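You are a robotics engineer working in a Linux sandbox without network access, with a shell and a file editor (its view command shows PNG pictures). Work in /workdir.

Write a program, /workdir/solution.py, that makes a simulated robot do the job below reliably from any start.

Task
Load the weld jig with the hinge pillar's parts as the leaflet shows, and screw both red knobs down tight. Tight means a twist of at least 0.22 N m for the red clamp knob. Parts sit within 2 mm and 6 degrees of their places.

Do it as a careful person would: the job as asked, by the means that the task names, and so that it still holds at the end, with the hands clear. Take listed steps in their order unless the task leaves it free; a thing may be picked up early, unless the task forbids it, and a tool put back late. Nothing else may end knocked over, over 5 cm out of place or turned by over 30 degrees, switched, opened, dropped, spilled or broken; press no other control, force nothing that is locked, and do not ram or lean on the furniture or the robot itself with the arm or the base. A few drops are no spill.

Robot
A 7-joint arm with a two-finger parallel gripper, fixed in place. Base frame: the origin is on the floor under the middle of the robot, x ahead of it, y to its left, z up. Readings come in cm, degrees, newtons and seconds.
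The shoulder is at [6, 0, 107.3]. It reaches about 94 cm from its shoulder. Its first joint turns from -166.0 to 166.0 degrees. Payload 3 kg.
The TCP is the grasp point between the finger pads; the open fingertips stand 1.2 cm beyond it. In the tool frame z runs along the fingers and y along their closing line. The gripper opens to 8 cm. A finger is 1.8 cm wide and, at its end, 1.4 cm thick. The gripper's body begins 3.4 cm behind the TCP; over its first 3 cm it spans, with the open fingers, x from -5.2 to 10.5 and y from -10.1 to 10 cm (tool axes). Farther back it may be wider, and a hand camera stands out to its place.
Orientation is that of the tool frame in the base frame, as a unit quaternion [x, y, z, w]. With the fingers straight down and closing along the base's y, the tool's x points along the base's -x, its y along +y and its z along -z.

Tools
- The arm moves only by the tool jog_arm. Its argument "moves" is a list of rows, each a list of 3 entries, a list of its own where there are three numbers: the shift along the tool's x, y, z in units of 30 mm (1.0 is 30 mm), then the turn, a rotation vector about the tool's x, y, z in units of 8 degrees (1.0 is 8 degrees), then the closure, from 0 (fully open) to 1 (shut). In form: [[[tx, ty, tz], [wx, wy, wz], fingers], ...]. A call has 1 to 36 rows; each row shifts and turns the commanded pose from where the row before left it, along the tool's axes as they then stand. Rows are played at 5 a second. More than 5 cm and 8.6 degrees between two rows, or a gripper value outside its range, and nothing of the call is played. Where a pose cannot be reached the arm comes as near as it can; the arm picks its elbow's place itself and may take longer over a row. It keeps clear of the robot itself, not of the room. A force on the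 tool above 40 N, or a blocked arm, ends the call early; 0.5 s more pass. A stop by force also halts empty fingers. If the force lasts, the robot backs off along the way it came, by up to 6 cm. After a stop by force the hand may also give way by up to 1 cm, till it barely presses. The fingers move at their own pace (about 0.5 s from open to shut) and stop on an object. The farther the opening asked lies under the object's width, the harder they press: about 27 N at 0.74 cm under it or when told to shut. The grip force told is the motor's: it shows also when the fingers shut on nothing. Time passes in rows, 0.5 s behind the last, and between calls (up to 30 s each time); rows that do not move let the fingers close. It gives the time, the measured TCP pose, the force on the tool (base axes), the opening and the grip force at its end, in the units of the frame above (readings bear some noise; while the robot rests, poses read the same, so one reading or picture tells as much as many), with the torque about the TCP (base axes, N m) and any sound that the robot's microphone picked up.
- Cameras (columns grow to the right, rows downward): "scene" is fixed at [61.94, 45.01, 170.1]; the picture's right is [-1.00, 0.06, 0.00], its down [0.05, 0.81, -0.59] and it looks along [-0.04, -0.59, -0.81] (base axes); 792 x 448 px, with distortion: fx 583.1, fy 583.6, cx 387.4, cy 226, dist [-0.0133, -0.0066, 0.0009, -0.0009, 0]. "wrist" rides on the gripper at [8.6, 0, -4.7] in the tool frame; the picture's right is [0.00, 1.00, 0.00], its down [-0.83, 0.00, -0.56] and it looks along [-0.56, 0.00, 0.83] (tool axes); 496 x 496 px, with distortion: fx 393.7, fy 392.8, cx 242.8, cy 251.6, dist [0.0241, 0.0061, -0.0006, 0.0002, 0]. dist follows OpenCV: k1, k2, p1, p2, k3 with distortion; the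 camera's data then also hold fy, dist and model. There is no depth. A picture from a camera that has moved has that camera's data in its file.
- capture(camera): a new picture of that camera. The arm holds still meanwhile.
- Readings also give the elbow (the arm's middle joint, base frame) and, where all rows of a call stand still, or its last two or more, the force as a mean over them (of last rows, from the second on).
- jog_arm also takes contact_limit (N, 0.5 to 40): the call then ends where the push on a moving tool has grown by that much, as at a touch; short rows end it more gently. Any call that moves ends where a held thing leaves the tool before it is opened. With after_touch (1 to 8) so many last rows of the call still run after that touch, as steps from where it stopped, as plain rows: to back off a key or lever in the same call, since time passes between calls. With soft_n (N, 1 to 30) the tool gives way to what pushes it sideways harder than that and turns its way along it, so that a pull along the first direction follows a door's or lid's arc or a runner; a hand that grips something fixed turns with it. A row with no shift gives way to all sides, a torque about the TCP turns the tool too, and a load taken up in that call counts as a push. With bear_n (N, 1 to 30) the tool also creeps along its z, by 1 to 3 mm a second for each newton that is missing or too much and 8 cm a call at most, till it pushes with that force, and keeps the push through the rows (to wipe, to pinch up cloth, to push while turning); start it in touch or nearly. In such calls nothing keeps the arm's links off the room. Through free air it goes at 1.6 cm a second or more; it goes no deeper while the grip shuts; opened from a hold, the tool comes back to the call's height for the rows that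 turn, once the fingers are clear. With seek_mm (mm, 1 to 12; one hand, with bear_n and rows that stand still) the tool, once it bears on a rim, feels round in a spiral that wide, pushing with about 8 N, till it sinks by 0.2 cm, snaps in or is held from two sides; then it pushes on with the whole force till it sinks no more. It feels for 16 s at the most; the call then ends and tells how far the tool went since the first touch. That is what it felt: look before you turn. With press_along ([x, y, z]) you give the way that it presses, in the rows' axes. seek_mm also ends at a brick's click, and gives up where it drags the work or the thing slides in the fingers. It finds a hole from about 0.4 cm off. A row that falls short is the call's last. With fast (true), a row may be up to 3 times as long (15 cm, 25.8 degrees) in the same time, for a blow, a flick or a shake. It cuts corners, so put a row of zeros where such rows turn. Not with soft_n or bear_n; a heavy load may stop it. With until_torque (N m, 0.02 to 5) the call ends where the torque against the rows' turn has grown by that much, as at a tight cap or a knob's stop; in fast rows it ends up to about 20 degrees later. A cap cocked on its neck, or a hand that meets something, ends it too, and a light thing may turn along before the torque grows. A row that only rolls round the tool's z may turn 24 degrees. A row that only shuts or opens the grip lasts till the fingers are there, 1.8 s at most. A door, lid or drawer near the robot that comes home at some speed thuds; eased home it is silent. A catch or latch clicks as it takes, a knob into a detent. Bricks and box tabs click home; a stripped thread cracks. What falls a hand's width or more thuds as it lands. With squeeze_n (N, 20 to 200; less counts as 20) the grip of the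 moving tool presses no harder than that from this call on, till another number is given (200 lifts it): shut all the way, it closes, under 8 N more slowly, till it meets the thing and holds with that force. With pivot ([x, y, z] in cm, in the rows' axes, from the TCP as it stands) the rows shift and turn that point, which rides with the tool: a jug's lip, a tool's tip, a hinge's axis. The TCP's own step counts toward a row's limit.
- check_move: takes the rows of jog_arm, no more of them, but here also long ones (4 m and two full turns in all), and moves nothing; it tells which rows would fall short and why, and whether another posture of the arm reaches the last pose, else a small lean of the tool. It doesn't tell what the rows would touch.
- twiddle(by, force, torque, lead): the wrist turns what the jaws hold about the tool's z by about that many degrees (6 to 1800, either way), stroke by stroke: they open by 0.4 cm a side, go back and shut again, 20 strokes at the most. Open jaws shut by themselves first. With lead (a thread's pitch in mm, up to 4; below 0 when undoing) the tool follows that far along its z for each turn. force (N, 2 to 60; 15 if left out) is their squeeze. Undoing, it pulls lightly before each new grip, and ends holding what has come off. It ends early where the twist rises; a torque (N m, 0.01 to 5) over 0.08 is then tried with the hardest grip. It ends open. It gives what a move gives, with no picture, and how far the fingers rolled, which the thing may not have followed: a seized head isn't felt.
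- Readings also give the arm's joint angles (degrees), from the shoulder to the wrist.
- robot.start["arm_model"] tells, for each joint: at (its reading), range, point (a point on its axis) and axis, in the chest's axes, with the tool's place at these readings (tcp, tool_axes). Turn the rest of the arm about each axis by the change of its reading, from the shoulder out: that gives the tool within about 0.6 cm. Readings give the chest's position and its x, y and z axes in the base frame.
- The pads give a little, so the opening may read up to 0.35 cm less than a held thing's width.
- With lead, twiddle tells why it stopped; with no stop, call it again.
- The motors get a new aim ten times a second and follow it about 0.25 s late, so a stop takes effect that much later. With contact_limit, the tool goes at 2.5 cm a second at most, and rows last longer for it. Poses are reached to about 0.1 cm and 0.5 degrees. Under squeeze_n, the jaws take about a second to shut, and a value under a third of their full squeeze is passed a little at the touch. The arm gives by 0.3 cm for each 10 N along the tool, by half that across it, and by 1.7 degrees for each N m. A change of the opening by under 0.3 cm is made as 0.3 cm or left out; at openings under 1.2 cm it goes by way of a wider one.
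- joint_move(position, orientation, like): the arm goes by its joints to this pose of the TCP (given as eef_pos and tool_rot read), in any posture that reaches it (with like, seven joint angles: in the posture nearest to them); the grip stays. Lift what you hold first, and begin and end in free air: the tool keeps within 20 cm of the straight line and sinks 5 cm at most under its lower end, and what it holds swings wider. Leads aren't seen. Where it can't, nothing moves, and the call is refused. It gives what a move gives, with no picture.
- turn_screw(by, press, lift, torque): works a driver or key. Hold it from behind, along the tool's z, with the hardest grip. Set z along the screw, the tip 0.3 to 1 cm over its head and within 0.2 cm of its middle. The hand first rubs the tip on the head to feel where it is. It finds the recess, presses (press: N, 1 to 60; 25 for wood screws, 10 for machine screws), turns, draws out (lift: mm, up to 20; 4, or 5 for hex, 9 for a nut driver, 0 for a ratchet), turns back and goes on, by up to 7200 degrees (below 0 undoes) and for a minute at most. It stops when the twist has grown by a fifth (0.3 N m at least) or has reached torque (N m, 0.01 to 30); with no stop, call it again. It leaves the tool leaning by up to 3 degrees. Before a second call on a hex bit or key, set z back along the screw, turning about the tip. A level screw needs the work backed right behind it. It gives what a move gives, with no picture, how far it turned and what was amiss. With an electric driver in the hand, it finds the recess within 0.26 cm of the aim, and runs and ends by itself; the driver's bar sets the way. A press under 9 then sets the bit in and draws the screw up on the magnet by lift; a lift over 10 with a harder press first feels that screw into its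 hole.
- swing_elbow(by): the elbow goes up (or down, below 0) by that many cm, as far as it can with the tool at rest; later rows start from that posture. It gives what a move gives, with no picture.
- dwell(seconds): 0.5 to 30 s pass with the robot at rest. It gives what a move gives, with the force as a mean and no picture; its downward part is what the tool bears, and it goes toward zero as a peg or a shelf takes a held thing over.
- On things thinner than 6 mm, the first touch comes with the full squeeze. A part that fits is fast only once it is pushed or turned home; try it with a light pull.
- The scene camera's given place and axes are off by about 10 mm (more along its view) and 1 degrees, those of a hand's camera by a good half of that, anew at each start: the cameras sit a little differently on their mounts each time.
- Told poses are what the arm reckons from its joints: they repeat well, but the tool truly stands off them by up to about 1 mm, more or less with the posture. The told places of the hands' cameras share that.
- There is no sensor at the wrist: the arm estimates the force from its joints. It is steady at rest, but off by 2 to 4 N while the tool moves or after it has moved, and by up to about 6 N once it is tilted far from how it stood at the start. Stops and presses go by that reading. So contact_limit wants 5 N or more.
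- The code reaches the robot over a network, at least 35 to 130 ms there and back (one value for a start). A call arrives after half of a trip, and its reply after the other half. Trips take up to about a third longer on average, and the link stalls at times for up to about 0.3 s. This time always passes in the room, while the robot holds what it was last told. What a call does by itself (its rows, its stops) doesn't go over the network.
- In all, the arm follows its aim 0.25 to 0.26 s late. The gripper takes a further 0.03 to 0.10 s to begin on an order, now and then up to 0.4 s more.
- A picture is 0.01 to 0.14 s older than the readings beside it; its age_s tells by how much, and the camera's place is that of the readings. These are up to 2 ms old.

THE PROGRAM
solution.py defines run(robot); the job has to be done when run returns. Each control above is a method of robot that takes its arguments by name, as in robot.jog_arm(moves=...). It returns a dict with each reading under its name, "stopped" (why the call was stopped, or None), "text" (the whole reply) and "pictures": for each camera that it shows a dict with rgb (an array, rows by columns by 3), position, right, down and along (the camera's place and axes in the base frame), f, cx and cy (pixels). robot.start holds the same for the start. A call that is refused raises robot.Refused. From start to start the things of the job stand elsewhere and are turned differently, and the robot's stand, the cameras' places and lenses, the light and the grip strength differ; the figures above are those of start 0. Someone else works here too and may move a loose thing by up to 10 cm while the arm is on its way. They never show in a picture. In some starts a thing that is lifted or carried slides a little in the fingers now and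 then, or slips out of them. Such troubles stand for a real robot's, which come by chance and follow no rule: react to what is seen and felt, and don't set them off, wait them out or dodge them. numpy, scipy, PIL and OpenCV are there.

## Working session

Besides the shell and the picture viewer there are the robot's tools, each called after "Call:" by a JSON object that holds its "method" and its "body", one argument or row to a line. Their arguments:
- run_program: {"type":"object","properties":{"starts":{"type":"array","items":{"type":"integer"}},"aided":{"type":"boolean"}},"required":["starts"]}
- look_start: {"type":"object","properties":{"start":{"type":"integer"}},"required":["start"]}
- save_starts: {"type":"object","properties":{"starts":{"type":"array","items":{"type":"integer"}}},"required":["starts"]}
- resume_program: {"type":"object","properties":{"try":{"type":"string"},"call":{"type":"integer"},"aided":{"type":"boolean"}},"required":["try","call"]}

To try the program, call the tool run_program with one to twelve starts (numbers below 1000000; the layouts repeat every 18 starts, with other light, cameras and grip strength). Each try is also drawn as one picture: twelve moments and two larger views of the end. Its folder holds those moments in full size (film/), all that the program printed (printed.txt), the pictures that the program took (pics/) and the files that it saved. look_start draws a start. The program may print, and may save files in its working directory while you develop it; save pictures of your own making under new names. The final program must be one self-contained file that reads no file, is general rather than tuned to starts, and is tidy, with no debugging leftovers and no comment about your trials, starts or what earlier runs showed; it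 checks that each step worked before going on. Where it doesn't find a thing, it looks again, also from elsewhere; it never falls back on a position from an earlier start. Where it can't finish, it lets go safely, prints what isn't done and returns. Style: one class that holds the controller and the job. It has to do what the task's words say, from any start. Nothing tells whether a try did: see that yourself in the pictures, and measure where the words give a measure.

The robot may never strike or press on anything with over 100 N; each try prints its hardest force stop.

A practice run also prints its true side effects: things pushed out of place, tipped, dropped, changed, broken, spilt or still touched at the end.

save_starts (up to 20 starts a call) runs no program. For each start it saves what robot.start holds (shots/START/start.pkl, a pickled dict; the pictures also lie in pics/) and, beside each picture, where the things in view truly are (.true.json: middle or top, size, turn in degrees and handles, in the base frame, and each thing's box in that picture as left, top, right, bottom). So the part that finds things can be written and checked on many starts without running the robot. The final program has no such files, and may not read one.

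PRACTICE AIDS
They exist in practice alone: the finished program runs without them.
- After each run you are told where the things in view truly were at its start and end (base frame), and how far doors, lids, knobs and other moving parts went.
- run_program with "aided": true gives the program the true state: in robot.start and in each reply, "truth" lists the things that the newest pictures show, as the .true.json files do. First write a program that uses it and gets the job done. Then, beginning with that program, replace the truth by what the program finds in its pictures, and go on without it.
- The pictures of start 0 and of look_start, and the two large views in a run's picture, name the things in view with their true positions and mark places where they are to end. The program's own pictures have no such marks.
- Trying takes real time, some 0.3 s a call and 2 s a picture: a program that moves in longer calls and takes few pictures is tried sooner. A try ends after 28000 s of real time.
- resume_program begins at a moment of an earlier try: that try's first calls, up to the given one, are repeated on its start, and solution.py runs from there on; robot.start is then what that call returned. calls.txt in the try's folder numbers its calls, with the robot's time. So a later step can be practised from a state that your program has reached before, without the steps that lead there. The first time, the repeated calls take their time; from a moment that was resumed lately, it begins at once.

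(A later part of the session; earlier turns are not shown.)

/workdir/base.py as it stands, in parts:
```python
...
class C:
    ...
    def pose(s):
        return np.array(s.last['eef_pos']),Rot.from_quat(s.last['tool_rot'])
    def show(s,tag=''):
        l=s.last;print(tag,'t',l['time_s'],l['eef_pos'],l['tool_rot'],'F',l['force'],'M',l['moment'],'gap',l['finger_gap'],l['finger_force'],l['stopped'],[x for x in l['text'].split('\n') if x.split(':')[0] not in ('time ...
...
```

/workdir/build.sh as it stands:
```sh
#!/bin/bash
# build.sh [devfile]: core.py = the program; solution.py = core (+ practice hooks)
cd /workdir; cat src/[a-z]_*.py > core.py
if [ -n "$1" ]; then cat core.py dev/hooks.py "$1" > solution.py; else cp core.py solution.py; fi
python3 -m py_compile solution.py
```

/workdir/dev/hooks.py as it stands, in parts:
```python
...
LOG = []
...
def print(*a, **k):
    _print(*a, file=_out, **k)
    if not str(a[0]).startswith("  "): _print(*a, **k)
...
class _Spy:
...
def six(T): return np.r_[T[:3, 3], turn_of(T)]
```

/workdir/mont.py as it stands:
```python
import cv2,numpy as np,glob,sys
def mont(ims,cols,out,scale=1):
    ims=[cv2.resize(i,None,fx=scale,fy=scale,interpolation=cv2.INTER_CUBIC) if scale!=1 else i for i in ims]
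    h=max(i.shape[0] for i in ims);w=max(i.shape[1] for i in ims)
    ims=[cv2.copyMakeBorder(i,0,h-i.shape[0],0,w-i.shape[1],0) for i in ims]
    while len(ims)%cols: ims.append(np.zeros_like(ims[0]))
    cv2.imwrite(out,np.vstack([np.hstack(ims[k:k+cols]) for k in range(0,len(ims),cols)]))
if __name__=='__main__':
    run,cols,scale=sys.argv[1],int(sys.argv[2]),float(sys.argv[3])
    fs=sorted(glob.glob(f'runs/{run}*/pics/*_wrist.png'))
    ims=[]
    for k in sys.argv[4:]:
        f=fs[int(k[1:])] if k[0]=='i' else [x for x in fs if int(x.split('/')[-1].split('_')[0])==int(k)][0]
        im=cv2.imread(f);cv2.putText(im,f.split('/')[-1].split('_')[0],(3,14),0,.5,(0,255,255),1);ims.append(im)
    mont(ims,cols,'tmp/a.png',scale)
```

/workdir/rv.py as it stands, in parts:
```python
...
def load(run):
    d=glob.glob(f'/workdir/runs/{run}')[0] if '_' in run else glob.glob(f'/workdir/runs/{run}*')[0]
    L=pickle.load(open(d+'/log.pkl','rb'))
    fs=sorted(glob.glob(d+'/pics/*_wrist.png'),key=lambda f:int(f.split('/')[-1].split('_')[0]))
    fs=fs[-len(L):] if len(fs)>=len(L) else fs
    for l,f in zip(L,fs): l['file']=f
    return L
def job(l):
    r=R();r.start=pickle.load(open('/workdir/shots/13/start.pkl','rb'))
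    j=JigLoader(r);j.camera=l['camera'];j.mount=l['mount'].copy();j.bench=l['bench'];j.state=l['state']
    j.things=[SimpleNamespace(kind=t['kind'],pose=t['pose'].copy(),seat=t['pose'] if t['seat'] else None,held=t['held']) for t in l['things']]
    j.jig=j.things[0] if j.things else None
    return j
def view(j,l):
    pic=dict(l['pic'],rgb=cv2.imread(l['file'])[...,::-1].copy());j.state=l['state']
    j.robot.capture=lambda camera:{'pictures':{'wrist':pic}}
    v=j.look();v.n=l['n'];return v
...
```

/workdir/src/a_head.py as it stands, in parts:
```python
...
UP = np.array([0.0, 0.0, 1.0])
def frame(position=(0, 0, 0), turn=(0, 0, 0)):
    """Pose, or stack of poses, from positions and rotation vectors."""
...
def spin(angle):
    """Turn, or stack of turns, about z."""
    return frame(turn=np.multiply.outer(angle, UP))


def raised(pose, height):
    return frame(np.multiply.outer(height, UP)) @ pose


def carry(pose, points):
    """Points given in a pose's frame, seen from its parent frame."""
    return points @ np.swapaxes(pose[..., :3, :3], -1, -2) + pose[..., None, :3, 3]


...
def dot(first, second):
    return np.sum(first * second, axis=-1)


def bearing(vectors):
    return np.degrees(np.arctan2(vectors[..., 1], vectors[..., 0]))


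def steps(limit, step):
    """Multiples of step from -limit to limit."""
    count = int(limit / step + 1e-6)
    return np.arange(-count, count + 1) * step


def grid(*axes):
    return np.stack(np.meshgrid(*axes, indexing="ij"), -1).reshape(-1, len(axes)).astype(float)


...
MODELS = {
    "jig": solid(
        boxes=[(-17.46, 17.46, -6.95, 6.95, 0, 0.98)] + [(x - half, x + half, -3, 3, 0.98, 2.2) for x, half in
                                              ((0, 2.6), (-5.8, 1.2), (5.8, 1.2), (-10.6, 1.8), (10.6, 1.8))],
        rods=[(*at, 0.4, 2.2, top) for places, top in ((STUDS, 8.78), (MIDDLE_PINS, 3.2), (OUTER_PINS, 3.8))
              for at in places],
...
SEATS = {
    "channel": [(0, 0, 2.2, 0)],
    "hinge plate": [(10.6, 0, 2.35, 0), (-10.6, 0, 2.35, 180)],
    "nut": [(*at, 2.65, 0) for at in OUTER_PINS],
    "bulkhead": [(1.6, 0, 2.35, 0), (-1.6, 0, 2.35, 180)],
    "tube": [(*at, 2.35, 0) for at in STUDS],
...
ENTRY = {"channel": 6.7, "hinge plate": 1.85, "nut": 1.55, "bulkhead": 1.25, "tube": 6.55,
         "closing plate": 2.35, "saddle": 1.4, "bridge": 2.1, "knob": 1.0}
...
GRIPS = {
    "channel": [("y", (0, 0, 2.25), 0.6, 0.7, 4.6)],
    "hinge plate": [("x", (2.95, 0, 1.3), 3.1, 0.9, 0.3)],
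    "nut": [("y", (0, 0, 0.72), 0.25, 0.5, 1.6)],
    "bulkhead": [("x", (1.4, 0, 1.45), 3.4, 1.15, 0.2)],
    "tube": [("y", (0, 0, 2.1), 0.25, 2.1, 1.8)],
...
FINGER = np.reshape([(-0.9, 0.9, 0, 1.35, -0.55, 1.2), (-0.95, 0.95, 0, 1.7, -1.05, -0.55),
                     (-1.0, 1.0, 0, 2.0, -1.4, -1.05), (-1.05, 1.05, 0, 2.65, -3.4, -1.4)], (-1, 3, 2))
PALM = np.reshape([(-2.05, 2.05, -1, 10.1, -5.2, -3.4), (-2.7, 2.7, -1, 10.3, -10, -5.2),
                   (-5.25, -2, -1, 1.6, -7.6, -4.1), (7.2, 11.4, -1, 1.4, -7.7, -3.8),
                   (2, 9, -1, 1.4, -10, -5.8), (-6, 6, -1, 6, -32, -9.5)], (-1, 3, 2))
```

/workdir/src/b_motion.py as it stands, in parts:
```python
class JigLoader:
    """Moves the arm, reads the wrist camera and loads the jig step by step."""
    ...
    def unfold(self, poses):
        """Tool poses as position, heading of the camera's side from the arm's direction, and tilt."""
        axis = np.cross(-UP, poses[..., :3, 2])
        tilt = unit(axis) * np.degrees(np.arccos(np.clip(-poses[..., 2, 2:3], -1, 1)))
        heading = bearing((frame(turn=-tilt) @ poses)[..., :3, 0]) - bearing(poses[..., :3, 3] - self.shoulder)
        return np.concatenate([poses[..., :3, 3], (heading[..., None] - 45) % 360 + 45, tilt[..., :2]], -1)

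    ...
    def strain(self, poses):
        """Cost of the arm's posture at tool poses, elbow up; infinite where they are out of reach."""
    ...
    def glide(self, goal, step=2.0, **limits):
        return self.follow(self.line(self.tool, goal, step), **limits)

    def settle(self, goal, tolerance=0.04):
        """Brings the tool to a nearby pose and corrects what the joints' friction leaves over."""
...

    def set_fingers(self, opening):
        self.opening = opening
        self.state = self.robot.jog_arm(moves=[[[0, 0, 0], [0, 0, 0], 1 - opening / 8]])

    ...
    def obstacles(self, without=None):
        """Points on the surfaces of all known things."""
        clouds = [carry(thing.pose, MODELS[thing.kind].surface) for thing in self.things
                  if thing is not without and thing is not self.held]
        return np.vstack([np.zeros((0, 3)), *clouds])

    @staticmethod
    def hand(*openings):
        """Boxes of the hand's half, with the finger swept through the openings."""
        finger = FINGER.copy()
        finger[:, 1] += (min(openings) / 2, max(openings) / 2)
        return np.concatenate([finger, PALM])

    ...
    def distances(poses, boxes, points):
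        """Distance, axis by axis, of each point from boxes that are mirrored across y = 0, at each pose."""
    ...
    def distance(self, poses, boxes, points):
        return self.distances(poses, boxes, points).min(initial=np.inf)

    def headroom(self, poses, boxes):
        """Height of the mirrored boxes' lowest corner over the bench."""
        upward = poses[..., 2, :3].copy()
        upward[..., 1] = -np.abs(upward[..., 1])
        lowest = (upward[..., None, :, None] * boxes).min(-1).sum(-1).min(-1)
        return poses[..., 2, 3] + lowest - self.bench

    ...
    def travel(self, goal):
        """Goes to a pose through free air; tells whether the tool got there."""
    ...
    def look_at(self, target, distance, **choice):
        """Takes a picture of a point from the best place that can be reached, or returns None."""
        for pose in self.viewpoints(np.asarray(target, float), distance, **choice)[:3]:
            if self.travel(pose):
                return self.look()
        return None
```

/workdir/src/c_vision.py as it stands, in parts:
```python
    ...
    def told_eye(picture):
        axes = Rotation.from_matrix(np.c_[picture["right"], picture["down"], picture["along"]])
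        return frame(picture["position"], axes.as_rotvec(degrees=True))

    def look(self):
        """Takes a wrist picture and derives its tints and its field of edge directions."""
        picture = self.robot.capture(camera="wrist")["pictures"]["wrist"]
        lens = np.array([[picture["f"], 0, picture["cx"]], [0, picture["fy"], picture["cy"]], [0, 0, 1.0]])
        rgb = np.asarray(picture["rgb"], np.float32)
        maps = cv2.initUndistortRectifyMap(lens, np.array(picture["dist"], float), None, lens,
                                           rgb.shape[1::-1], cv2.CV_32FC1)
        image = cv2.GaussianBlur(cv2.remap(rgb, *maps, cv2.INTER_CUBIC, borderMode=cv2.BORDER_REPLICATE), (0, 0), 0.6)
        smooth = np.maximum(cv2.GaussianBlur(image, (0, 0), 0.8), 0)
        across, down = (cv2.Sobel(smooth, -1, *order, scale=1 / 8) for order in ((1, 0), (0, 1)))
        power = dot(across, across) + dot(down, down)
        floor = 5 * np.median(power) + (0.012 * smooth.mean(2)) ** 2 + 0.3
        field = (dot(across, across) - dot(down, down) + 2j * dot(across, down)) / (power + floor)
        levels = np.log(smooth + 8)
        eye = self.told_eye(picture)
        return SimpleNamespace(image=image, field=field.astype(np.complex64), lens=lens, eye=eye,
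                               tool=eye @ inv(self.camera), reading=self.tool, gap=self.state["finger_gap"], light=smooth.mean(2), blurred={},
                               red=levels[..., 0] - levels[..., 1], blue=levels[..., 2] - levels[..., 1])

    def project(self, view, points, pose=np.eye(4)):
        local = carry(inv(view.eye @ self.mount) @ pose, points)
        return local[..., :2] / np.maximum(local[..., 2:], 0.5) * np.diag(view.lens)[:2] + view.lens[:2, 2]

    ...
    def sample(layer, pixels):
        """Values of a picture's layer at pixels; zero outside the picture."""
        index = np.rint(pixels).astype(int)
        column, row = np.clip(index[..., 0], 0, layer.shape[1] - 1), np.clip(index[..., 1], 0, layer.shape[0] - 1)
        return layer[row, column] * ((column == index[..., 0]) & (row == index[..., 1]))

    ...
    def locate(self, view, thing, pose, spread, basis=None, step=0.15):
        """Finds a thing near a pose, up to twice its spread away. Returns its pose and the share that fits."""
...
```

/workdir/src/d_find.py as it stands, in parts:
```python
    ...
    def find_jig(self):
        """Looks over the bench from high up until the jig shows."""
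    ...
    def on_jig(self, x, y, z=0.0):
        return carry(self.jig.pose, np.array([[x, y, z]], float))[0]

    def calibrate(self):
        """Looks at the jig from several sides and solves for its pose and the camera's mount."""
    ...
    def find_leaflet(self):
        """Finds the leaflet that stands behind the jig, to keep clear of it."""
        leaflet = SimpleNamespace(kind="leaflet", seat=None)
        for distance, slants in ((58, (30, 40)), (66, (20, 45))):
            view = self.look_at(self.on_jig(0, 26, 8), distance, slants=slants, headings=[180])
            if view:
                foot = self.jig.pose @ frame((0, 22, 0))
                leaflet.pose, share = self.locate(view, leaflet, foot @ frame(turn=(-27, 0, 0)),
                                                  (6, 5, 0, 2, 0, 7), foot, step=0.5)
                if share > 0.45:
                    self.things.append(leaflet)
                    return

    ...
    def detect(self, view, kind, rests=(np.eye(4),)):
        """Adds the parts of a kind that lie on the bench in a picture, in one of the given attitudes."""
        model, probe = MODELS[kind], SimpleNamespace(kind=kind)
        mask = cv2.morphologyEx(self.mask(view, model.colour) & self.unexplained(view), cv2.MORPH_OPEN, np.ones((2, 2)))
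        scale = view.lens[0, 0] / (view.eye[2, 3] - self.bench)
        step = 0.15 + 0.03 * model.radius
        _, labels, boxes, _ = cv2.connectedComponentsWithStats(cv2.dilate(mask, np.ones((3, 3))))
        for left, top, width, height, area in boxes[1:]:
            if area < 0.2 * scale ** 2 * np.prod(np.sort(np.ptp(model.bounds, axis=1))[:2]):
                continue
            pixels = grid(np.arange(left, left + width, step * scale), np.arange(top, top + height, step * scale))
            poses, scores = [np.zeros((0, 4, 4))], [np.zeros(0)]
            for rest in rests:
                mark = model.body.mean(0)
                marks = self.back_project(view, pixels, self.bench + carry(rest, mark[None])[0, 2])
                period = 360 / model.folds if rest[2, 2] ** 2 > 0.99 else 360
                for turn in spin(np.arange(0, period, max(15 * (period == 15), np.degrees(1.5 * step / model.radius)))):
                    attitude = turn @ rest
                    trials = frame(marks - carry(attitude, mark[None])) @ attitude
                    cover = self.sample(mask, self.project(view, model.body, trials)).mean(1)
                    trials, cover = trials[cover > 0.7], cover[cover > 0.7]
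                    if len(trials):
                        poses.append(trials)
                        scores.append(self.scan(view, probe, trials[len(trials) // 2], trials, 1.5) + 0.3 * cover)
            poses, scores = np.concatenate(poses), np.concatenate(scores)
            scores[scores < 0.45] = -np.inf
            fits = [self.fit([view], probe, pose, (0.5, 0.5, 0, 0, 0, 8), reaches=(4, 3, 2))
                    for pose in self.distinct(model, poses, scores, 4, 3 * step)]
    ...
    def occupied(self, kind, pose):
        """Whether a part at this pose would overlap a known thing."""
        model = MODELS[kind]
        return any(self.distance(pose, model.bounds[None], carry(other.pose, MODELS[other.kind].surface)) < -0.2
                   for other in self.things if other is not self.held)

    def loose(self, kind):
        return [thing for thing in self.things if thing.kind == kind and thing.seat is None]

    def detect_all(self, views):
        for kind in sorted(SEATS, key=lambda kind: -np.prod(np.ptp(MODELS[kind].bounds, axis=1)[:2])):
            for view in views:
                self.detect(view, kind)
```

```bash
cd /workdir; python3 - <<'E'
s=open('src/d_find.py').read()
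s=s.replace("foot = self.jig.pose @ frame((0, 22, 0))","foot = self.jig.pose @ frame((0, 22, 0.9))").replace("foot @ frame(turn=(-27, 0, 0))","foot @ frame(turn=(-30, 0, 0))").replace("(6, 5, 0, 2, 0, 7)","(6, 5, 0.3, 2, 0, 7)")
s=s.replace("_, labels, boxes, _ = cv2.connectedComponentsWithStats(cv2.dilate(mask, np.ones((3, 3))))","filled = cv2.morphologyEx(mask, cv2.MORPH_CLOSE, np.ones((int(1.4 * scale),) * 2))\n        _, labels, boxes, _ = cv2.connectedComponentsWithStats(cv2.dilate(filled, np.ones((3, 3))))")
s=s.replace("for left, top, width, height, area in boxes[1:]:","for label, (left, top, width, height, area) in enumerate(boxes[1:], 1):")
s=s.replace("""            poses, scores = [np.zeros((0, 4, 4))], [np.zeros(0)]
""","""            pixels = pixels[self.sample(labels, pixels) == label]
            poses, scores = [np.zeros((0, 4, 4))], [np.zeros(0)]
""")
s=s.replace("""                    trials = frame(marks - carry(attitude, mark[None])) @ attitude
""","""                    trials = np.tile(attitude, (len(marks), 1, 1))
                    trials[:, :3, 3] += marks - carry(attitude, mark[None])
                    trials = trials[self.sample(mask, self.project(view, tips, trials)).sum(1) >= len(tips) - 1]
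""")
s=s.replace("""        step = 0.15 + 0.03 * model.radius
""","""        step = 0.15 + 0.03 * model.radius
        tips = model.body[(model.body @ grid((-1, 1), (-1, 1), [1]).T).argmax(0)]
""")
s=s.replace("""        return any(self.distance(pose, model.bounds[None], carry(other.pose, MODELS[other.kind].surface)) < -0.2
                   for other in self.things if other is not self.held)""","""        return any(self.distance(pose, model.bounds[None], carry(other.pose, MODELS[other.kind].body.mean(0)[None])) < 0
                   for other in self.things if other is not self.held)""")
s+='''
    def survey(self, places, distance=44):
        """Looks at places on the bench, given in the jig's frame, and adds the parts that show."""
        views = [self.look_at(self.on_jig(x, y), distance, slants=(10, 25, 40)) for x, y in places]
        views = [view for view in views if view]
        self.views = self.views + views
        self.detect_all(views)
'''
open('src/d_find.py','w').write(s)
s=open('src/b_motion.py').read()
s=s.replace("""        clouds = [carry(thing.pose, MODELS[thing.kind].surface) for thing in self.things
                  if thing is not without and thing is not self.held]
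""","""        clouds = [carry(thing.pose, MODELS[thing.kind].surface) for thing in self.things
                  if thing is not without and thing is not self.held]
        clouds += [carry(thing.pose @ frame((0, -1.2, -0.5)), MODELS[thing.kind].surface)
                   for thing in self.things if thing.kind == "leaflet"]
""")
open('src/b_motion.py','w').write(s)
E
cat > src/e_plan.py <<'E'

    # ---------------------------------------------------------------- choosing a grasp

    def grasps(self, kind, grip):
        """Tool poses on a pair of faces, in the part's frame, and what each costs in firmness."""
        axis, middle, length, height, _ = grip
        faces = frame(middle) @ spin(90.0 * (axis == "x"))
        along, upward, pitch, flip = grid(steps(min(length, 3) + 0.5, 0.5 if length > 1 else 0.2),
                                          steps(height + 1.05, 0.15), np.arange(-180, 180, 7.5),
                                          (0, 180) if MODELS[kind].folds == 1 else [0]).T
        tools = frame(np.c_[along, 0 * along, upward]) @ spin(flip) @ frame(turn=(180, 0, 0))
        tools = tools @ frame(turn=np.outer(pitch, (0, 1, 0)))
        pad = grid(steps(0.8, 0.2), [0], np.arange(-0.5, 1.11, 0.2))
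        spots = np.abs(carry(tools, pad))
        touch = np.clip(0.5 + (length - spots[..., 0]) / 0.2, 0, 1) * np.clip(0.5 + (height - spots[..., 2]) / 0.2, 0, 1)
        area = touch.sum(1)
        centres = touch @ pad / np.maximum(area, 1e-6)[:, None]
        tools = faces @ tools
        lever = dot(carry(tools, centres[:, None])[:, 0] - MODELS[kind].body.mean(0), faces[:3, 0])
        cost = 2.5 * (1 - area / area.max()) ** 2 + 0.8 * norm(centres - (0, 0, 0.3), axis=1) ** 2
        cost += 1.5 * centres[:, 0] ** 2 + (1.5 if kind == "channel" else 0.08) * lever ** 2
        firm = area > 0.35 * area.max()
        return tools[firm], cost[firm]

    @staticmethod
    def tightness(room):
        return np.where(room < 0.1, np.inf, 6 * np.maximum(0, 0.6 - room) ** 2)

    def stances(self, poses, tools, boxes, cloud):
        """The ways to have the tool at each grasp of a part that may lie at any of some poses."""
        stances = poses[:, None] @ tools
        cost = np.full(stances.shape[:2], np.inf)
        usable = (stances[..., 2, 2] < -0.57) & (self.headroom(stances, boxes) > 0.1)
        chosen = stances[usable]
        cost[usable] = (self.strain(chosen) + 4 * (1 + chosen[:, 2, 2]) + np.abs(self.unfold(chosen)[:, 3] - 180) / 300
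                        + self.tightness(self.headroom(chosen, boxes) + 0.15))
        near = norm(cloud[:, None, :2] - np.unique(poses[:, :2, 3].round(), axis=0), axis=2).min(1) < 30
        return SimpleNamespace(poses=stances, cost=cost, boxes=boxes, cloud=cloud[near], room=np.full(cost.shape, 0.6))

    def cheapest(self, cost, sides):
        """The grasp, and its stance on each side, with the least cost. The room around a stance is
        only measured once it leads; the point that comes nearest is then held against all the others."""
        for _ in range(400):
            totals = [side.cost + self.tightness(side.room) for side in sides]
            total = cost + sum(each.min(0) for each in totals)
            best = total.argmin()
            if not np.isfinite(total[best]):
                break
            choice, settled = [each[:, best].argmin() for each in totals], True
            for side, each, stance in zip(sides, totals, choice):
                apart = self.distances(side.poses[stance, best], side.boxes, side.cloud)
                if apart.min(initial=np.inf) < side.room[stance, best] - 0.02:
                    live = np.isfinite(each + total)
                    nearest = self.distances(side.poses[live], side.boxes, side.cloud[[apart.argmin()]])[:, 0]
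                    side.room[live] = np.minimum(side.room[live], nearest)
                    settled = False
            if settled:
                return total[best], best, choice
        return None

    def plan(self, thing, goals):
        """Best way to take a thing and to set it down at one of the goal poses, or None."""
        model, plans = MODELS[thing.kind], []
        turns = spin(np.arange(model.folds) * 360 / model.folds)
        starts, ends = thing.pose @ turns, (goals[:, None] @ turns).reshape(-1, 4, 4)
        cloud = self.obstacles(without=thing)
        for grip in GRIPS[thing.kind]:
            tools, cost = self.grasps(thing.kind, grip)
            width, spread = grip[4], thing.kind == "channel"
            take, release = (2.6, 3.4) if spread else (max(width + 1.2, 1.5), max(width + 0.7, 1.3))
            sides = [self.stances(starts, tools, self.hand(width, take), cloud),
                     self.stances(raised(ends, 0.1), tools, self.hand(width, release), cloud)]
            across = np.abs(dot(model.surface - grip[1], tools[0, :3, 1]))
            beside = across < width / 2 + 1.2 if spread else across > width / 2 + 0.05
            for boxes, points in ((self.hand(take, take if spread else width)[:len(FINGER)], model.surface[beside]),
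                                  (PALM, model.surface)):
                sides.append(SimpleNamespace(poses=tools[None], cost=np.zeros((1, len(tools))), boxes=boxes,
                                             cloud=points, room=np.full((1, len(tools)), 0.6)))
            found = self.cheapest(cost, sides)
            if found:
                total, best, choice = found
                plans.append(SimpleNamespace(cost=total, start=starts[choice[0]], end=ends[choice[1]],
                                             goal=choice[1] // model.folds, part=inv(tools[best]),
                                             width=width, take=take, release=release,
                                             rooms=[side.room[stance, best] for side, stance in zip(sides, choice)]))
        return min(plans, key=lambda plan: plan.cost, default=None)

    def seat_pose(self, seat):
        return self.jig.pose @ frame(seat[:3], seat[3] * UP)
E
./build.sh; cat > t_plan.py <<'E'
from rv import *
import time
for s in sys.argv[1:]:
    L=load(s)
    j=job(L[-1]);j.things=j.things[:1];V=[view(j,l) for l in L[-12:]]
    around = j.project(V[1], grid(steps(16, 0.5), (-8.5, -8, 8, 8.5), [0]), j.jig.pose)
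    j.tint = [np.median(j.sample(layer, around)) for layer in (V[1].red, V[1].blue)]
    j.look_at=lambda *a,**k:V[0]
    t=time.time();j.find_leaflet();j.detect_all(V[-5:]);print(s,len(j.things),time.time()-t)
    for kind,seats in SEATS.items():
        seats=list(seats)
        for th in j.loose(kind):
            t=time.time();p=j.plan(th,np.array([j.seat_pose(x) for x in seats]))
            r=norm((th.pose[:3,3]-j.shoulder)[:2]).round(1)
            if p:
                G=inv(p.part);print(kind,r,'cost',p.cost.round(2),'tcp',G[:3,3].round(2),'pick',j.unfold(p.start@G)[3:].round(),'put',j.unfold(p.end@G)[3:].round(),np.round(p.rooms,2),round(time.time()-t,1))
            else: print(kind,r,'NONE',round(time.time()-t,1))
            th.seat=seats.pop(p.goal if p else 0);th.pose=j.seat_pose(th.seat)
E
python3 t_plan.py 009_start0 009_start3 009_start10
```

```text
009_start0 19 8.17732048034668
channel 71.6 cost 0.45 tcp [-0.    0.    2.55] pick [139.  -5.  -5.] put [252.   5.  -5.] [0.6 0.6 0.6 0.6] 0.2
hinge plate 61.9 cost 1.56 tcp [ 2.95 -2.    2.35] pick [115.  10. -12.] put [151.  11.  11.] [0.6  0.45 0.57 0.6 ] 0.6
hinge plate 47.3 cost 1.95 tcp [2.95 2.   2.35] pick [299. -13.   7.] put [176.  11.  11.] [0.6  0.45 0.57 0.6 ] 0.4
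nut 58.8 cost 2.34 tcp [-0.4   0.    1.92] pick [200.  -4.  14.] put [173.  11.  11.] [0.6  0.3  0.43 0.6 ] 2.4
nut 50.0 cost 2.41 tcp [-0.2   0.    1.92] pick [164.   7.  13.] put [154.  11.  11.] [0.54 0.28 0.38 0.6 ] 1.6
nut 49.5 cost 2.47 tcp [-0.4  -0.    1.92] pick [185.  -0.   7.] put [202.   2.   7.] [0.6  0.21 0.48 0.6 ] 1.2
nut 39.8 cost 2.79 tcp [-0.4  -0.    1.92] pick [184.   4.   6.] put [122.   7.   2.] [0.6  0.21 0.48 0.6 ] 0.7
bulkhead 86.2 NONE 0.5
bulkhead 78.1 cost 1.3 tcp [ 1.4  -2.    2.35] pick [306. -11. -10.] put [160.  11.  11.] [0.6  0.45 0.6  0.6 ] 0.3
tube 43.2 cost 0.49 tcp [-0.   0.   3.6] pick [180.   5.   5.] put [232.  -4.   6.] [0.6  0.51 0.6  0.6 ] 2.6
tube 39.6 cost 0.61 tcp [-0.   0.   3.6] pick [187.   2.   7.] put [228.  -2.   7.] [0.6 0.5 0.6 0.6] 1.5
closing plate 49.3 cost 1.3 tcp [-0.5  0.   1.9] pick [131.   6.  -5.] put [252.  -5.   5.] [0.6  0.6  0.46 0.6 ] 0.2
saddle 60.2 cost 1.71 tcp [ 0.  -0.   1.8] pick [115.  -0.  -0.] put [252.   0.   0.] [0.6  0.27 0.42 0.6 ] 0.1
bridge 72.6 cost 0.74 tcp [-0.    0.    2.95] pick [230.  -0.  -0.] put [168.   0.   0.] [0.6  0.45 0.6  0.6 ] 0.3
bridge 59.6 cost 0.66 tcp [-0.    0.    2.95] pick [167.  -0.   0.] put [157.   0.   0.] [0.6  0.45 0.6  0.6 ] 0.2
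knob 53.9 cost 0.12 tcp [ 0.  -0.   2.1] pick [184.   5.   5.] put [183.   4.   6.] [0.6 0.6 0.6 0.6] 1.3
knob 37.6 cost 0.33 tcp [-0.    0.    1.95] pick [176.  13.   8.] put [172.   7.  13.] [0.6 0.6 0.6 0.6] 0.7
009_start3 19 7.925672292709351
channel 62.6 cost 0.58 tcp [0. 0. 3.] pick [161.  -0.   0.] put [274.  -0.   0.] [0.6  0.52 0.6  0.6 ] 0.1
hinge plate 76.0 cost 2.04 tcp [ 2.95 -2.    2.35] pick [220.  13.  -7.] put [351. -11.  11.] [0.6  0.45 0.57 0.6 ] 0.5
hinge plate 73.0 cost 1.63 tcp [2.95 2.   2.35] pick [279. -15.  -2.] put [196. -11.  11.] [0.6  0.45 0.57 0.6 ] 0.3
nut 81.6 cost 2.79 tcp [-0.4   0.    1.92] pick [338.  11. -11.] put [174. -11.  11.] [0.6  0.3  0.43 0.6 ] 2.3
nut 70.0 cost 2.29 tcp [-0.4   0.    1.92] pick [181. -13.   8.] put [193. -11.  11.] [0.6  0.3  0.43 0.6 ] 1.7
nut 73.9 cost 2.5 tcp [-0.2   0.    1.92] pick [160.   0.   0.] put [158.  -0.   0.] [0.57 0.15 0.5  0.6 ] 1.2
nut 75.5 cost 2.47 tcp [-0.2   0.    1.92] pick [177.   0.  -0.] put [209.  -0.   0.] [0.57 0.15 0.5  0.6 ] 0.7
bulkhead 72.0 cost 1.9 tcp [ 1.4  -2.    2.35] pick [192.  15.  -0.] put [361. -11.  11.] [0.6  0.45 0.6  0.6 ] 0.6
bulkhead 63.9 cost 1.96 tcp [1.4  2.   2.35] pick [243.   8.  13.] put [366. -11.  11.] [0.6  0.45 0.6  0.6 ] 0.3
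tube 46.8 cost 0.49 tcp [-0.   0.   3.6] pick [183.  -5.   5.] put [114.   4.   6.] [0.6  0.51 0.6  0.6 ] 3.0
tube 47.1 cost 0.5 tcp [-0.   0.   3.6] pick [174.  -2.   7.] put [118.   2.   7.] [0.6 0.5 0.6 0.6] 1.9
closing plate 65.3 cost 1.09 tcp [0.   0.   1.75] pick [221.  -0.   0.] put [274.  -0.   0.] [0.6 0.6 0.4 0.6] 0.2
saddle 76.9 cost 1.76 tcp [ 0.  -0.   1.8] pick [239.   0.   0.] put [274.  -0.   0.] [0.6  0.27 0.42 0.6 ] 0.1
bridge 75.6 cost 0.77 tcp [-0.    0.    2.95] pick [113.   0.   0.] put [178.  -0.   0.] [0.6  0.45 0.6  0.6 ] 0.3
bridge 86.9 NONE 0.2
knob 85.5 cost 1.72 tcp [ 0.2 -0.   2.1] pick [180.   6. -22.] put [234.  22.   0.] [0.6 0.6 0.6 0.6] 1.4
knob 51.7 cost 0.1 tcp [-0.    0.    1.95] pick [185.  -2.   7.] put [178.  -5.   5.] [0.6 0.6 0.6 0.6] 0.7
009_start10 19 6.502458810806274
channel 68.5 cost 0.49 tcp [-0.    0.    2.55] pick [136.  -6.  -4.] put [262.   5.  -5.] [0.6 0.6 0.6 0.6] 0.1
hinge plate 70.4 cost 1.44 tcp [ 2.95 -2.    2.35] pick [217.  11.  10.] put [160.  11.  11.] [0.6  0.45 0.57 0.6 ] 0.5
hinge plate 61.7 cost 1.39 tcp [2.95 2.   2.35] pick [216.  12.   9.] put [186.  11.  11.] [0.6  0.45 0.57 0.6 ] 0.3
nut 70.2 cost 2.35 tcp [-0.4   0.    1.92] pick [209.   0.  15.] put [183.  11.  11.] [0.6  0.3  0.43 0.6 ] 2.2
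nut 64.9 cost 2.87 tcp [ 0.2  -0.    1.77] pick [350.  -0.  -0.] put [177.   0.  -0.] [0.6  0.15 0.35 0.6 ] 1.6
nut 48.3 cost 2.54 tcp [-0.4  -0.    1.92] pick [198.   5.   5.] put [213.   2.   7.] [0.6  0.21 0.48 0.6 ] 1.2
nut 37.1 cost 2.84 tcp [-0.4  -0.    1.92] pick [174.   5.   5.] put [131.   7.   2.] [0.6  0.21 0.48 0.6 ] 0.7
bulkhead 88.5 NONE 0.5
bulkhead 82.8 cost 2.58 tcp [1.4  2.   2.05] pick [140.  -9. -12.] put [168. -11. -11.] [0.6  0.36 0.45 0.6 ] 0.4
tube 72.5 cost 0.4 tcp [0.  0.  3.6] pick [173.   0.  -0.] put [226.   0.  -0.] [0.6  0.49 0.6  0.6 ] 2.9
tube 44.1 cost 0.51 tcp [-0.   0.   3.6] pick [175.   5.   5.] put [238.  -2.   7.] [0.6 0.5 0.6 0.6] 1.9
closing plate 59.2 cost 1.23 tcp [0.   0.   1.75] pick [275.  -0.   0.] put [262.   0.  -0.] [0.6 0.6 0.4 0.6] 0.2
saddle 70.3 cost 1.82 tcp [ 0.  -0.   1.8] pick [269.  -0.  -0.] put [262.   0.  -0.] [0.6  0.27 0.42 0.6 ] 0.1
bridge 71.2 cost 0.76 tcp [-0.    0.    2.95] pick [114.  -0.  -0.] put [178.   0.  -0.] [0.6  0.45 0.6  0.6 ] 0.3
bridge 68.6 cost 0.83 tcp [-0.    0.    2.95] pick [106.  -0.  -0.] put [166.   0.  -0.] [0.6  0.45 0.6  0.6 ] 0.2
knob 83.9 cost 1.4 tcp [ 0.2 -0.   2.1] pick [211. -11. -19.] put [181. -11. -19.] [0.6 0.6 0.6 0.6] 1.2
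knob 76.9 cost 0.03 tcp [0.   0.   1.95] pick [173.  -0.   0.] put [178.   0.  -0.] [0.6 0.6 0.6 0.6] 0.7
```

```bash
cd /workdir; python3 - <<'E'
s=open('src/e_plan.py').read()
s=s.replace("return np.where(room < 0.1, np.inf, 6 * np.maximum(0, 0.6 - room) ** 2)","return np.where(room < 0.1, np.inf, 8 * np.maximum(0, 0.35 - room) ** 2 + 0.8 * np.maximum(0, 0.6 - room) ** 2)")
s=s.replace("cost = 2.5 * (1 - area / area.max()) ** 2","cost = 4 * (1 - area / area.max()) ** 2")
s=s.replace("""        cost[usable] = (self.strain(chosen) + 4 * (1 + chosen[:, 2, 2]) + np.abs(self.unfold(chosen)[:, 3] - 180) / 300
""","""        heading, tilt = self.unfold(chosen)[:, 3], norm(self.unfold(chosen)[:, 4:], axis=1)
        cost[usable] = (self.strain(chosen) + tilt / 60 + (tilt / 60) ** 2 + np.abs(heading - 180) / 300
""")
s=s.replace("def stances(self, poses, tools, boxes, cloud):","def stances(self, poses, tools, boxes, cloud, lean=55):")
s=s.replace("(stances[..., 2, 2] < -0.57)","(stances[..., 2, 2] < -np.cos(np.radians(lean)))")
s=s.replace("def plan(self, thing, goals):","def plan(self, thing, goals, lean=55):")
s=s.replace("self.hand(width, release), cloud)]","self.hand(width, release), cloud, lean)]")
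open('src/e_plan.py','w').write(s)
s=open('src/c_vision.py').read()
s=s.replace("""        eye = self.told_eye(picture)
""","""        eye = self.told_eye(picture)
        if self.held:
            self.held.pose = eye @ inv(self.camera) @ self.grasp.part
""")
open('src/c_vision.py','w').write(s)
s=open('src/b_motion.py').read()
s=s.replace("""    def set_fingers(self""","""    def feel(self, goal, step=0.45, limit=7):
        \"\"\"Moves slowly to a pose; tells whether it got there without a touch.\"\"\"
        return not self.glide(goal, step, contact_limit=limit)

    def set_fingers(self""")
open('src/b_motion.py','w').write(s)
E
cat > src/f_job.py <<'E'

    # ---------------------------------------------------------------- handling a part

    def check_hold(self):
        """Measures how the held part lies in the fingers; tells whether it is still there."""
        view = self.look()
        pose, share = self.locate(view, self.held, self.held.pose, (0.3, 0.1, 0.3, 2, 4, 2), view.tool)
        if share < 0.4:
            return False
        self.held.pose, self.grasp.part = pose, inv(view.tool) @ pose
        return True

    def let_go(self):
        """Frees the held part and draws the hand back from it."""
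        self.set_fingers(self.grasp.release)
        thing, self.held = self.held, None
        self.glide(raised(self.tool, 3), 0.6)
        return thing

    def pick(self, thing, plan):
        """Looks at a part from close by, grips it as planned and lifts it."""
        self.set_fingers(plan.take)
        if not self.travel(raised(plan.start @ inv(plan.part) @ frame((0, 0, -4)), 4)):
            return False
        pose, share = self.locate(self.look(), thing, plan.start, (0.5, 0.5, 0, 0, 0, 4))
        if share < 0.45:
            self.things.remove(thing)
            return False
        thing.pose = pose
        grip = pose @ inv(plan.part)
        if not self.glide(raised(grip, 4)):
            self.settle(raised(grip, 4), 0.1)
        if not self.feel(raised(grip, 0.8)):
            self.glide(raised(self.tool, 5))
            return False
        self.settle(raised(grip, 0.8), 0.06)
        self.feel(grip, 0.25)
        self.set_fingers(5.6 if thing.kind == "channel" else 0)
        self.held, self.grasp = thing, plan
        plan.part = inv(self.tool) @ pose
        plan.part[1, 3] = (inv(grip) @ pose)[1, 3]
        self.glide(raised(self.tool, 3), 0.6)
        if self.check_hold():
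            return True
        self.things.remove(self.let_go())
        return False

    def insert(self, seat):
        """Carries the held part over its seat and lowers it onto the pins."""
        kind, end = self.held.kind, self.grasp.end
        hover = max(ENTRY[kind] + 1, 6.2 - seat[2])
        if not self.travel(raised(end, hover) @ inv(self.grasp.part)) or not self.check_hold():
            return False
        above = raised(end, ENTRY[kind] + 0.35) @ inv(self.grasp.part)
        self.feel(above)
        self.settle(above)
        self.feel(raised(end, ENTRY[kind] - 0.9) @ inv(self.grasp.part), 0.2)
        if kind == "knob":
            self.state = self.robot.twiddle(by=1800, lead=1.25, torque=0.3)
            self.state = self.robot.twiddle(by=1800, lead=1.25, torque=0.3)
        else:
            self.feel(raised(end, 0.1) @ inv(self.grasp.part), 0.35)
            self.check_hold()
        thing = self.let_go()
        self.glide(raised(self.tool @ frame((0, 0, -2)), 2))
        thing.pose, share = self.locate(self.look(), thing, end, (0.2, 0.2, 0.2, 2, 2, 3))
        thing.seat = seat
        return True

    def load(self, kind):
        for _ in range(len(SEATS[kind]) + 2):
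            seats = [seat for seat in SEATS[kind] if all(thing.seat != seat or thing.kind != kind for thing in self.things)]
            if not seats:
                return True
            if not self.loose(kind):
                return False
            thing = max(self.loose(kind), key=lambda thing: thing.share)
            plan = self.plan(thing, np.array([self.seat_pose(seat) for seat in seats]), 1 if kind == "knob" else 55)
            if not plan:
                return False
            if self.pick(thing, plan):
                if not self.insert(seats[plan.goal]):
                    return False
        return False

    def run(self):
        self.find_jig()
        self.find_leaflet()
        self.calibrate()
        self.survey([(x, 2) for x in (-46, -23, 0, 23, 46)])
        for kind in SEATS:
            if not self.load(kind):
                print("Not done:", kind)
                return


def run(robot):
    JigLoader(robot).run()
E
cat >> dev/hooks.py <<'E'
def _wrap(name, show):
    f = getattr(JigLoader, name)
    def g(self, *a, **k):
        t = time.process_time(); r = f(self, *a, **k)
        print(show(self, r, *a, **k), f'[{time.process_time() - t:.1f}s]')
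        return r
    setattr(JigLoader, name, g)
def _truth(j, kind, pose):
    names = {'long pillar channel':'channel','black hinge plate':'hinge plate','brown bulkhead':'bulkhead','crush tube':'tube','yellow clamp bridge':'bridge','round weld nut':'nut','short closing plate':'closing plate','black saddle bracket':'saddle','red clamp knob':'knob'}
    t = j.robot.truth or []
    if isinstance(t, dict): t = t.get('things') or []
    c = carry(pose, MODELS[kind].middle[None])[0]
    t = [x for x in t if names.get(x['name']) == kind]
    if not t: return ''
    x = min(t, key=lambda x: norm(np.array(x['centre']) - c))
    return f"truth-est {np.round(np.array(x['centre']) - c, 2)} yaw {(x['yaw'] - bearing(pose[:3, 0]) + 90) % 180 - 90:.1f} tilt {x.get('tilt')}"
def _loc(j, r, view, thing, pose, spread, basis=None, **k):
    b = frame(pose[:3, 3]) if basis is None else basis
    d = inv(b) @ r[0] @ inv(pose) @ b; d[:3, 3] = (r[0] - pose)[:3, 3] @ b[:3, :3]
    LOG[-1].setdefault('fits', []).append(dict(kind=thing.kind, pose=r[0], share=r[1], prior=pose)); pickle.dump(LOG, open('log.pkl', 'wb'))
    return f"  locate {thing.kind} share {r[1]:.2f} moved {six(d).round(2)} jig-frame {six(inv(j.jig.pose) @ r[0]).round(2) if j.jig else ''} {_truth(j, thing.kind, r[0])}"
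_wrap('locate', _loc)
_wrap('plan', lambda j, p, th, *a, **k: f"  plan {th.kind} r {norm((th.pose[:3,3]-j.shoulder)[:2]):.1f} " + (f"cost {p.cost:.2f} tcp {inv(p.part)[:3,3].round(2)} pick {j.unfold(p.start@inv(p.part))[3:].round()} put {j.unfold(p.end@inv(p.part))[3:].round()} {np.round(p.rooms,2)}" if p else 'NONE'))
_wrap('settle', lambda j, r, goal, *a, **k: f"  settled {six(inv(goal) @ j.tool).round(2)}")
_wrap('feel', lambda j, r, goal, *a, **k: f"  felt {r} {six(inv(goal) @ j.tool).round(2)}")
_wrap('calibrate', lambda j, r: f"  calibrated {r} jig {six(j.jig.pose)} mount {six(j.mount)} bias {j.bias} cam {j.camera[:3,3]}")
_wrap('survey', lambda j, r, *a, **k: f"  survey {[(t.kind, round(t.share, 2)) for t in j.things if t.seat is None and t.kind in SEATS]}")
_wrap('pick', lambda j, r, th, *a: f"{'  ' if r else ''}pick {th.kind} {r} #{j.robot.n}")
_wrap('insert', lambda j, r, *a: f"{'  ' if r else ''}insert {a[0]} {r} #{j.robot.n}")
E
cat > dev/full.py <<'E'
def run(robot):
    j = JigLoader(_Spy(robot)); j.run()
    print('end', j.robot.n, 'calls', len(LOG), 'pics', round(time.process_time()), 's cpu')
E
./build.sh dev/full.py; python3 t_plan.py 009_start0; python3 -c "
import pickle;L=pickle.load(open('runs/009_start0/log.pkl','rb'));print(type(L[0]['truth']),str(L[0]['truth'])[:300])"
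```

```text
009_start0 19 7.571989297866821
channel 71.6 cost 0.49 tcp [0.   0.   2.85] pick [139.  -0.   0.] put [252.   0.   0.] [0.6  0.37 0.6  0.6 ] 0.1
hinge plate 61.9 cost 1.63 tcp [ 2.95 -2.    2.05] pick [115.  10. -12.] put [151.  11.  11.] [0.6  0.36 0.33 0.6 ] 0.5
hinge plate 47.3 cost 2.03 tcp [2.95 2.   2.05] pick [299. -13.   7.] put [176.  11.  11.] [0.6  0.36 0.33 0.6 ] 0.3
nut 58.8 cost 1.44 tcp [0.2  0.   1.62] pick [155.   0.  -0.] put [168.   0.   0.] [0.41 0.15 0.2  0.6 ] 2.3
nut 50.0 cost 1.65 tcp [0.2  0.   1.62] pick [179.   0.  -0.] put [158.   0.   0.] [0.49 0.15 0.2  0.6 ] 1.7
nut 49.5 cost 1.65 tcp [-0.2   0.    1.62] pick [185.   0.  -0.] put [187.   0.   0.] [0.6  0.15 0.2  0.6 ] 1.3
nut 39.8 cost 2.29 tcp [-0.4  -0.    1.62] pick [184.   4.   6.] put [122.   7.   2.] [0.51 0.15 0.18 0.6 ] 0.8
bulkhead 86.2 NONE 0.6
bulkhead 78.1 cost 1.5 tcp [ 1.4  -2.    2.05] pick [306. -11. -10.] put [160.  11.  11.] [0.6  0.36 0.41 0.6 ] 0.4
tube 43.2 cost 0.73 tcp [0.   0.   3.45] pick [180.   5.   5.] put [217.  -2.   7.] [0.6  0.37 0.6  0.6 ] 3.1
tube 39.6 cost 0.86 tcp [-0.   0.   3.6] pick [187.   2.   7.] put [228.  -2.   7.] [0.6 0.5 0.6 0.6] 1.9
closing plate 49.3 cost 1.15 tcp [0.  0.  1.6] pick [131.   0.   0.] put [252.   0.   0.] [0.6  0.5  0.25 0.6 ] 0.2
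saddle 60.2 cost 1.0 tcp [ 0.   -0.    1.65] pick [115.  -0.  -0.] put [252.   0.   0.] [0.6  0.27 0.27 0.6 ] 0.1
bridge 72.6 cost 0.55 tcp [ 0.  -0.   2.8] pick [230.  -0.  -0.] put [168.   0.   0.] [0.6 0.3 0.6 0.6] 0.2
bridge 59.6 cost 0.47 tcp [ 0.  -0.   2.8] pick [167.  -0.   0.] put [157.   0.   0.] [0.6 0.3 0.6 0.6] 0.1
knob 53.9 cost 0.22 tcp [ 0.  -0.   2.1] pick [184.   0.  -0.] put [183.   0.   0.] [0.35 0.6  0.6  0.6 ] 0.9
knob 37.6 cost 0.61 tcp [-0.    0.    1.95] pick [176.   6.   4.] put [187.   2.   7.] [0.6 0.6 0.6 0.6] 0.6
<class 'list'> [{'name': 'long pillar channel', 'centre': [77.4, -5.3, 75.5], 'size': [29.0, 10.4, 3.0], 'yaw': -45.0, 'tilt': 0, 'foot_top_z': [74.0, 77.0]}, {'name': 'black hinge plate', 'centre': [28.2, -42.1, 75.1], 'size': [5.7, 6.2, 2.2], 'yaw': -29.0, 'tilt': 0, 'foot_top_z': [74.0, 76.2]}, {'name': 'brown 
```

Call:
{"method": "run_program", "body": {
  "starts": [13],
  "aided": true
}}

```text
start 13: the program ran to its end; ended at 713 s after 430 calls; force stops 0; side effects: none; picture: runs/010_start13/film.png
truly, at the start (base frame, cm): long pillar channel middle [50.1, 38.3, 75.5], turned 1.0 degrees; black hinge plate middle [38.9, -19.0, 75.1], turned -13.0 degrees; brown bulkhead middle [52.8, 53.5, 75.3], turned 72.0 degrees; crush tube middle [66.4, -17.0, 76.1], turned -21.0 degrees; yellow clamp bridge middle [68.3, 18.5, 75.3], turned 62.0 degrees; black hinge plate middle [56.1, -45.6, 75.1], turned 170.0 degrees; brown bulkhead middle [40.4, 48.5, 75.3], turned -45.0 degrees; crush tube middle [45.8, 16.1, 76.1], turned -150.0 degrees; yellow clamp bridge middle [67.7, -0.8, 75.3], turned 141.0 degrees; round weld nut middle [42.6, 9.4, 74.6], turned 32.0 degrees; round weld nut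 middle [47.4, 29.7, 74.6], turned 179.0 degrees; round weld nut middle [38.7, -5.8, 74.6], turned 140.0 degrees; round weld nut middle [52.6, -13.5, 74.6], turned 95.0 degrees; short closing plate middle [53.7, -25.3, 75.3], turned 21.0 degrees; black saddle bracket middle [44.2, -44.5, 74.8], turned 90.0 degrees; red clamp knob middle [40.7, -29.5, 75.2], turned 15.0 degrees
truly, at the end (base frame, cm): long pillar channel middle [54.5, 7.0, 77.7], turned 90.0 degrees; black hinge plate middle [54.5, 17.8, 77.5], turned 90.0 degrees; crush tube middle [54.5, 1.2, 78.4], turned 54.0 degrees; yellow clamp bridge middle [54.5, 1.1, 80.6], turned 90.0 degrees; black hinge plate middle [54.5, -3.9, 77.5], turned -90.0 degrees; crush tube middle [54.6, 12.8, 78.4], turned -106.0 degrees; yellow clamp bridge middle [54.5, 12.7, 80.6], turned 90.0 degrees; round weld nut middle [52.9, 17.6, 77.3], turned 2.0 degrees; round weld nut middle [52.9, -3.6, 77.3], turned 149.0 degrees; round weld nut middle [56.1, 17.6, 77.3], turned -176.0 degrees; round weld nut middle [56.1, -3.6, 77.3], turned 94.0 degrees; short closing plate middle [54.5, 6.9, 80.4], turned 90.0 degrees; black saddle bracket middle [54.5, 6.9, 80.1], turned -90.0 degrees; red clamp knob middle [54.5, 12.8, 83.2], turned -71.0 degrees; red clamp knob middle [70.5, -26.4, 75.2], turned 12.0 degrees; leaflet middle [86.9, 8.8, 87.3], turned -85.0 degrees
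pick knob False #428 [0.0s]
pick knob False #429 [0.0s]
pick knob False #430 [0.0s]
Not done: knob
end 430 calls 92 pics 47 s cpu
```

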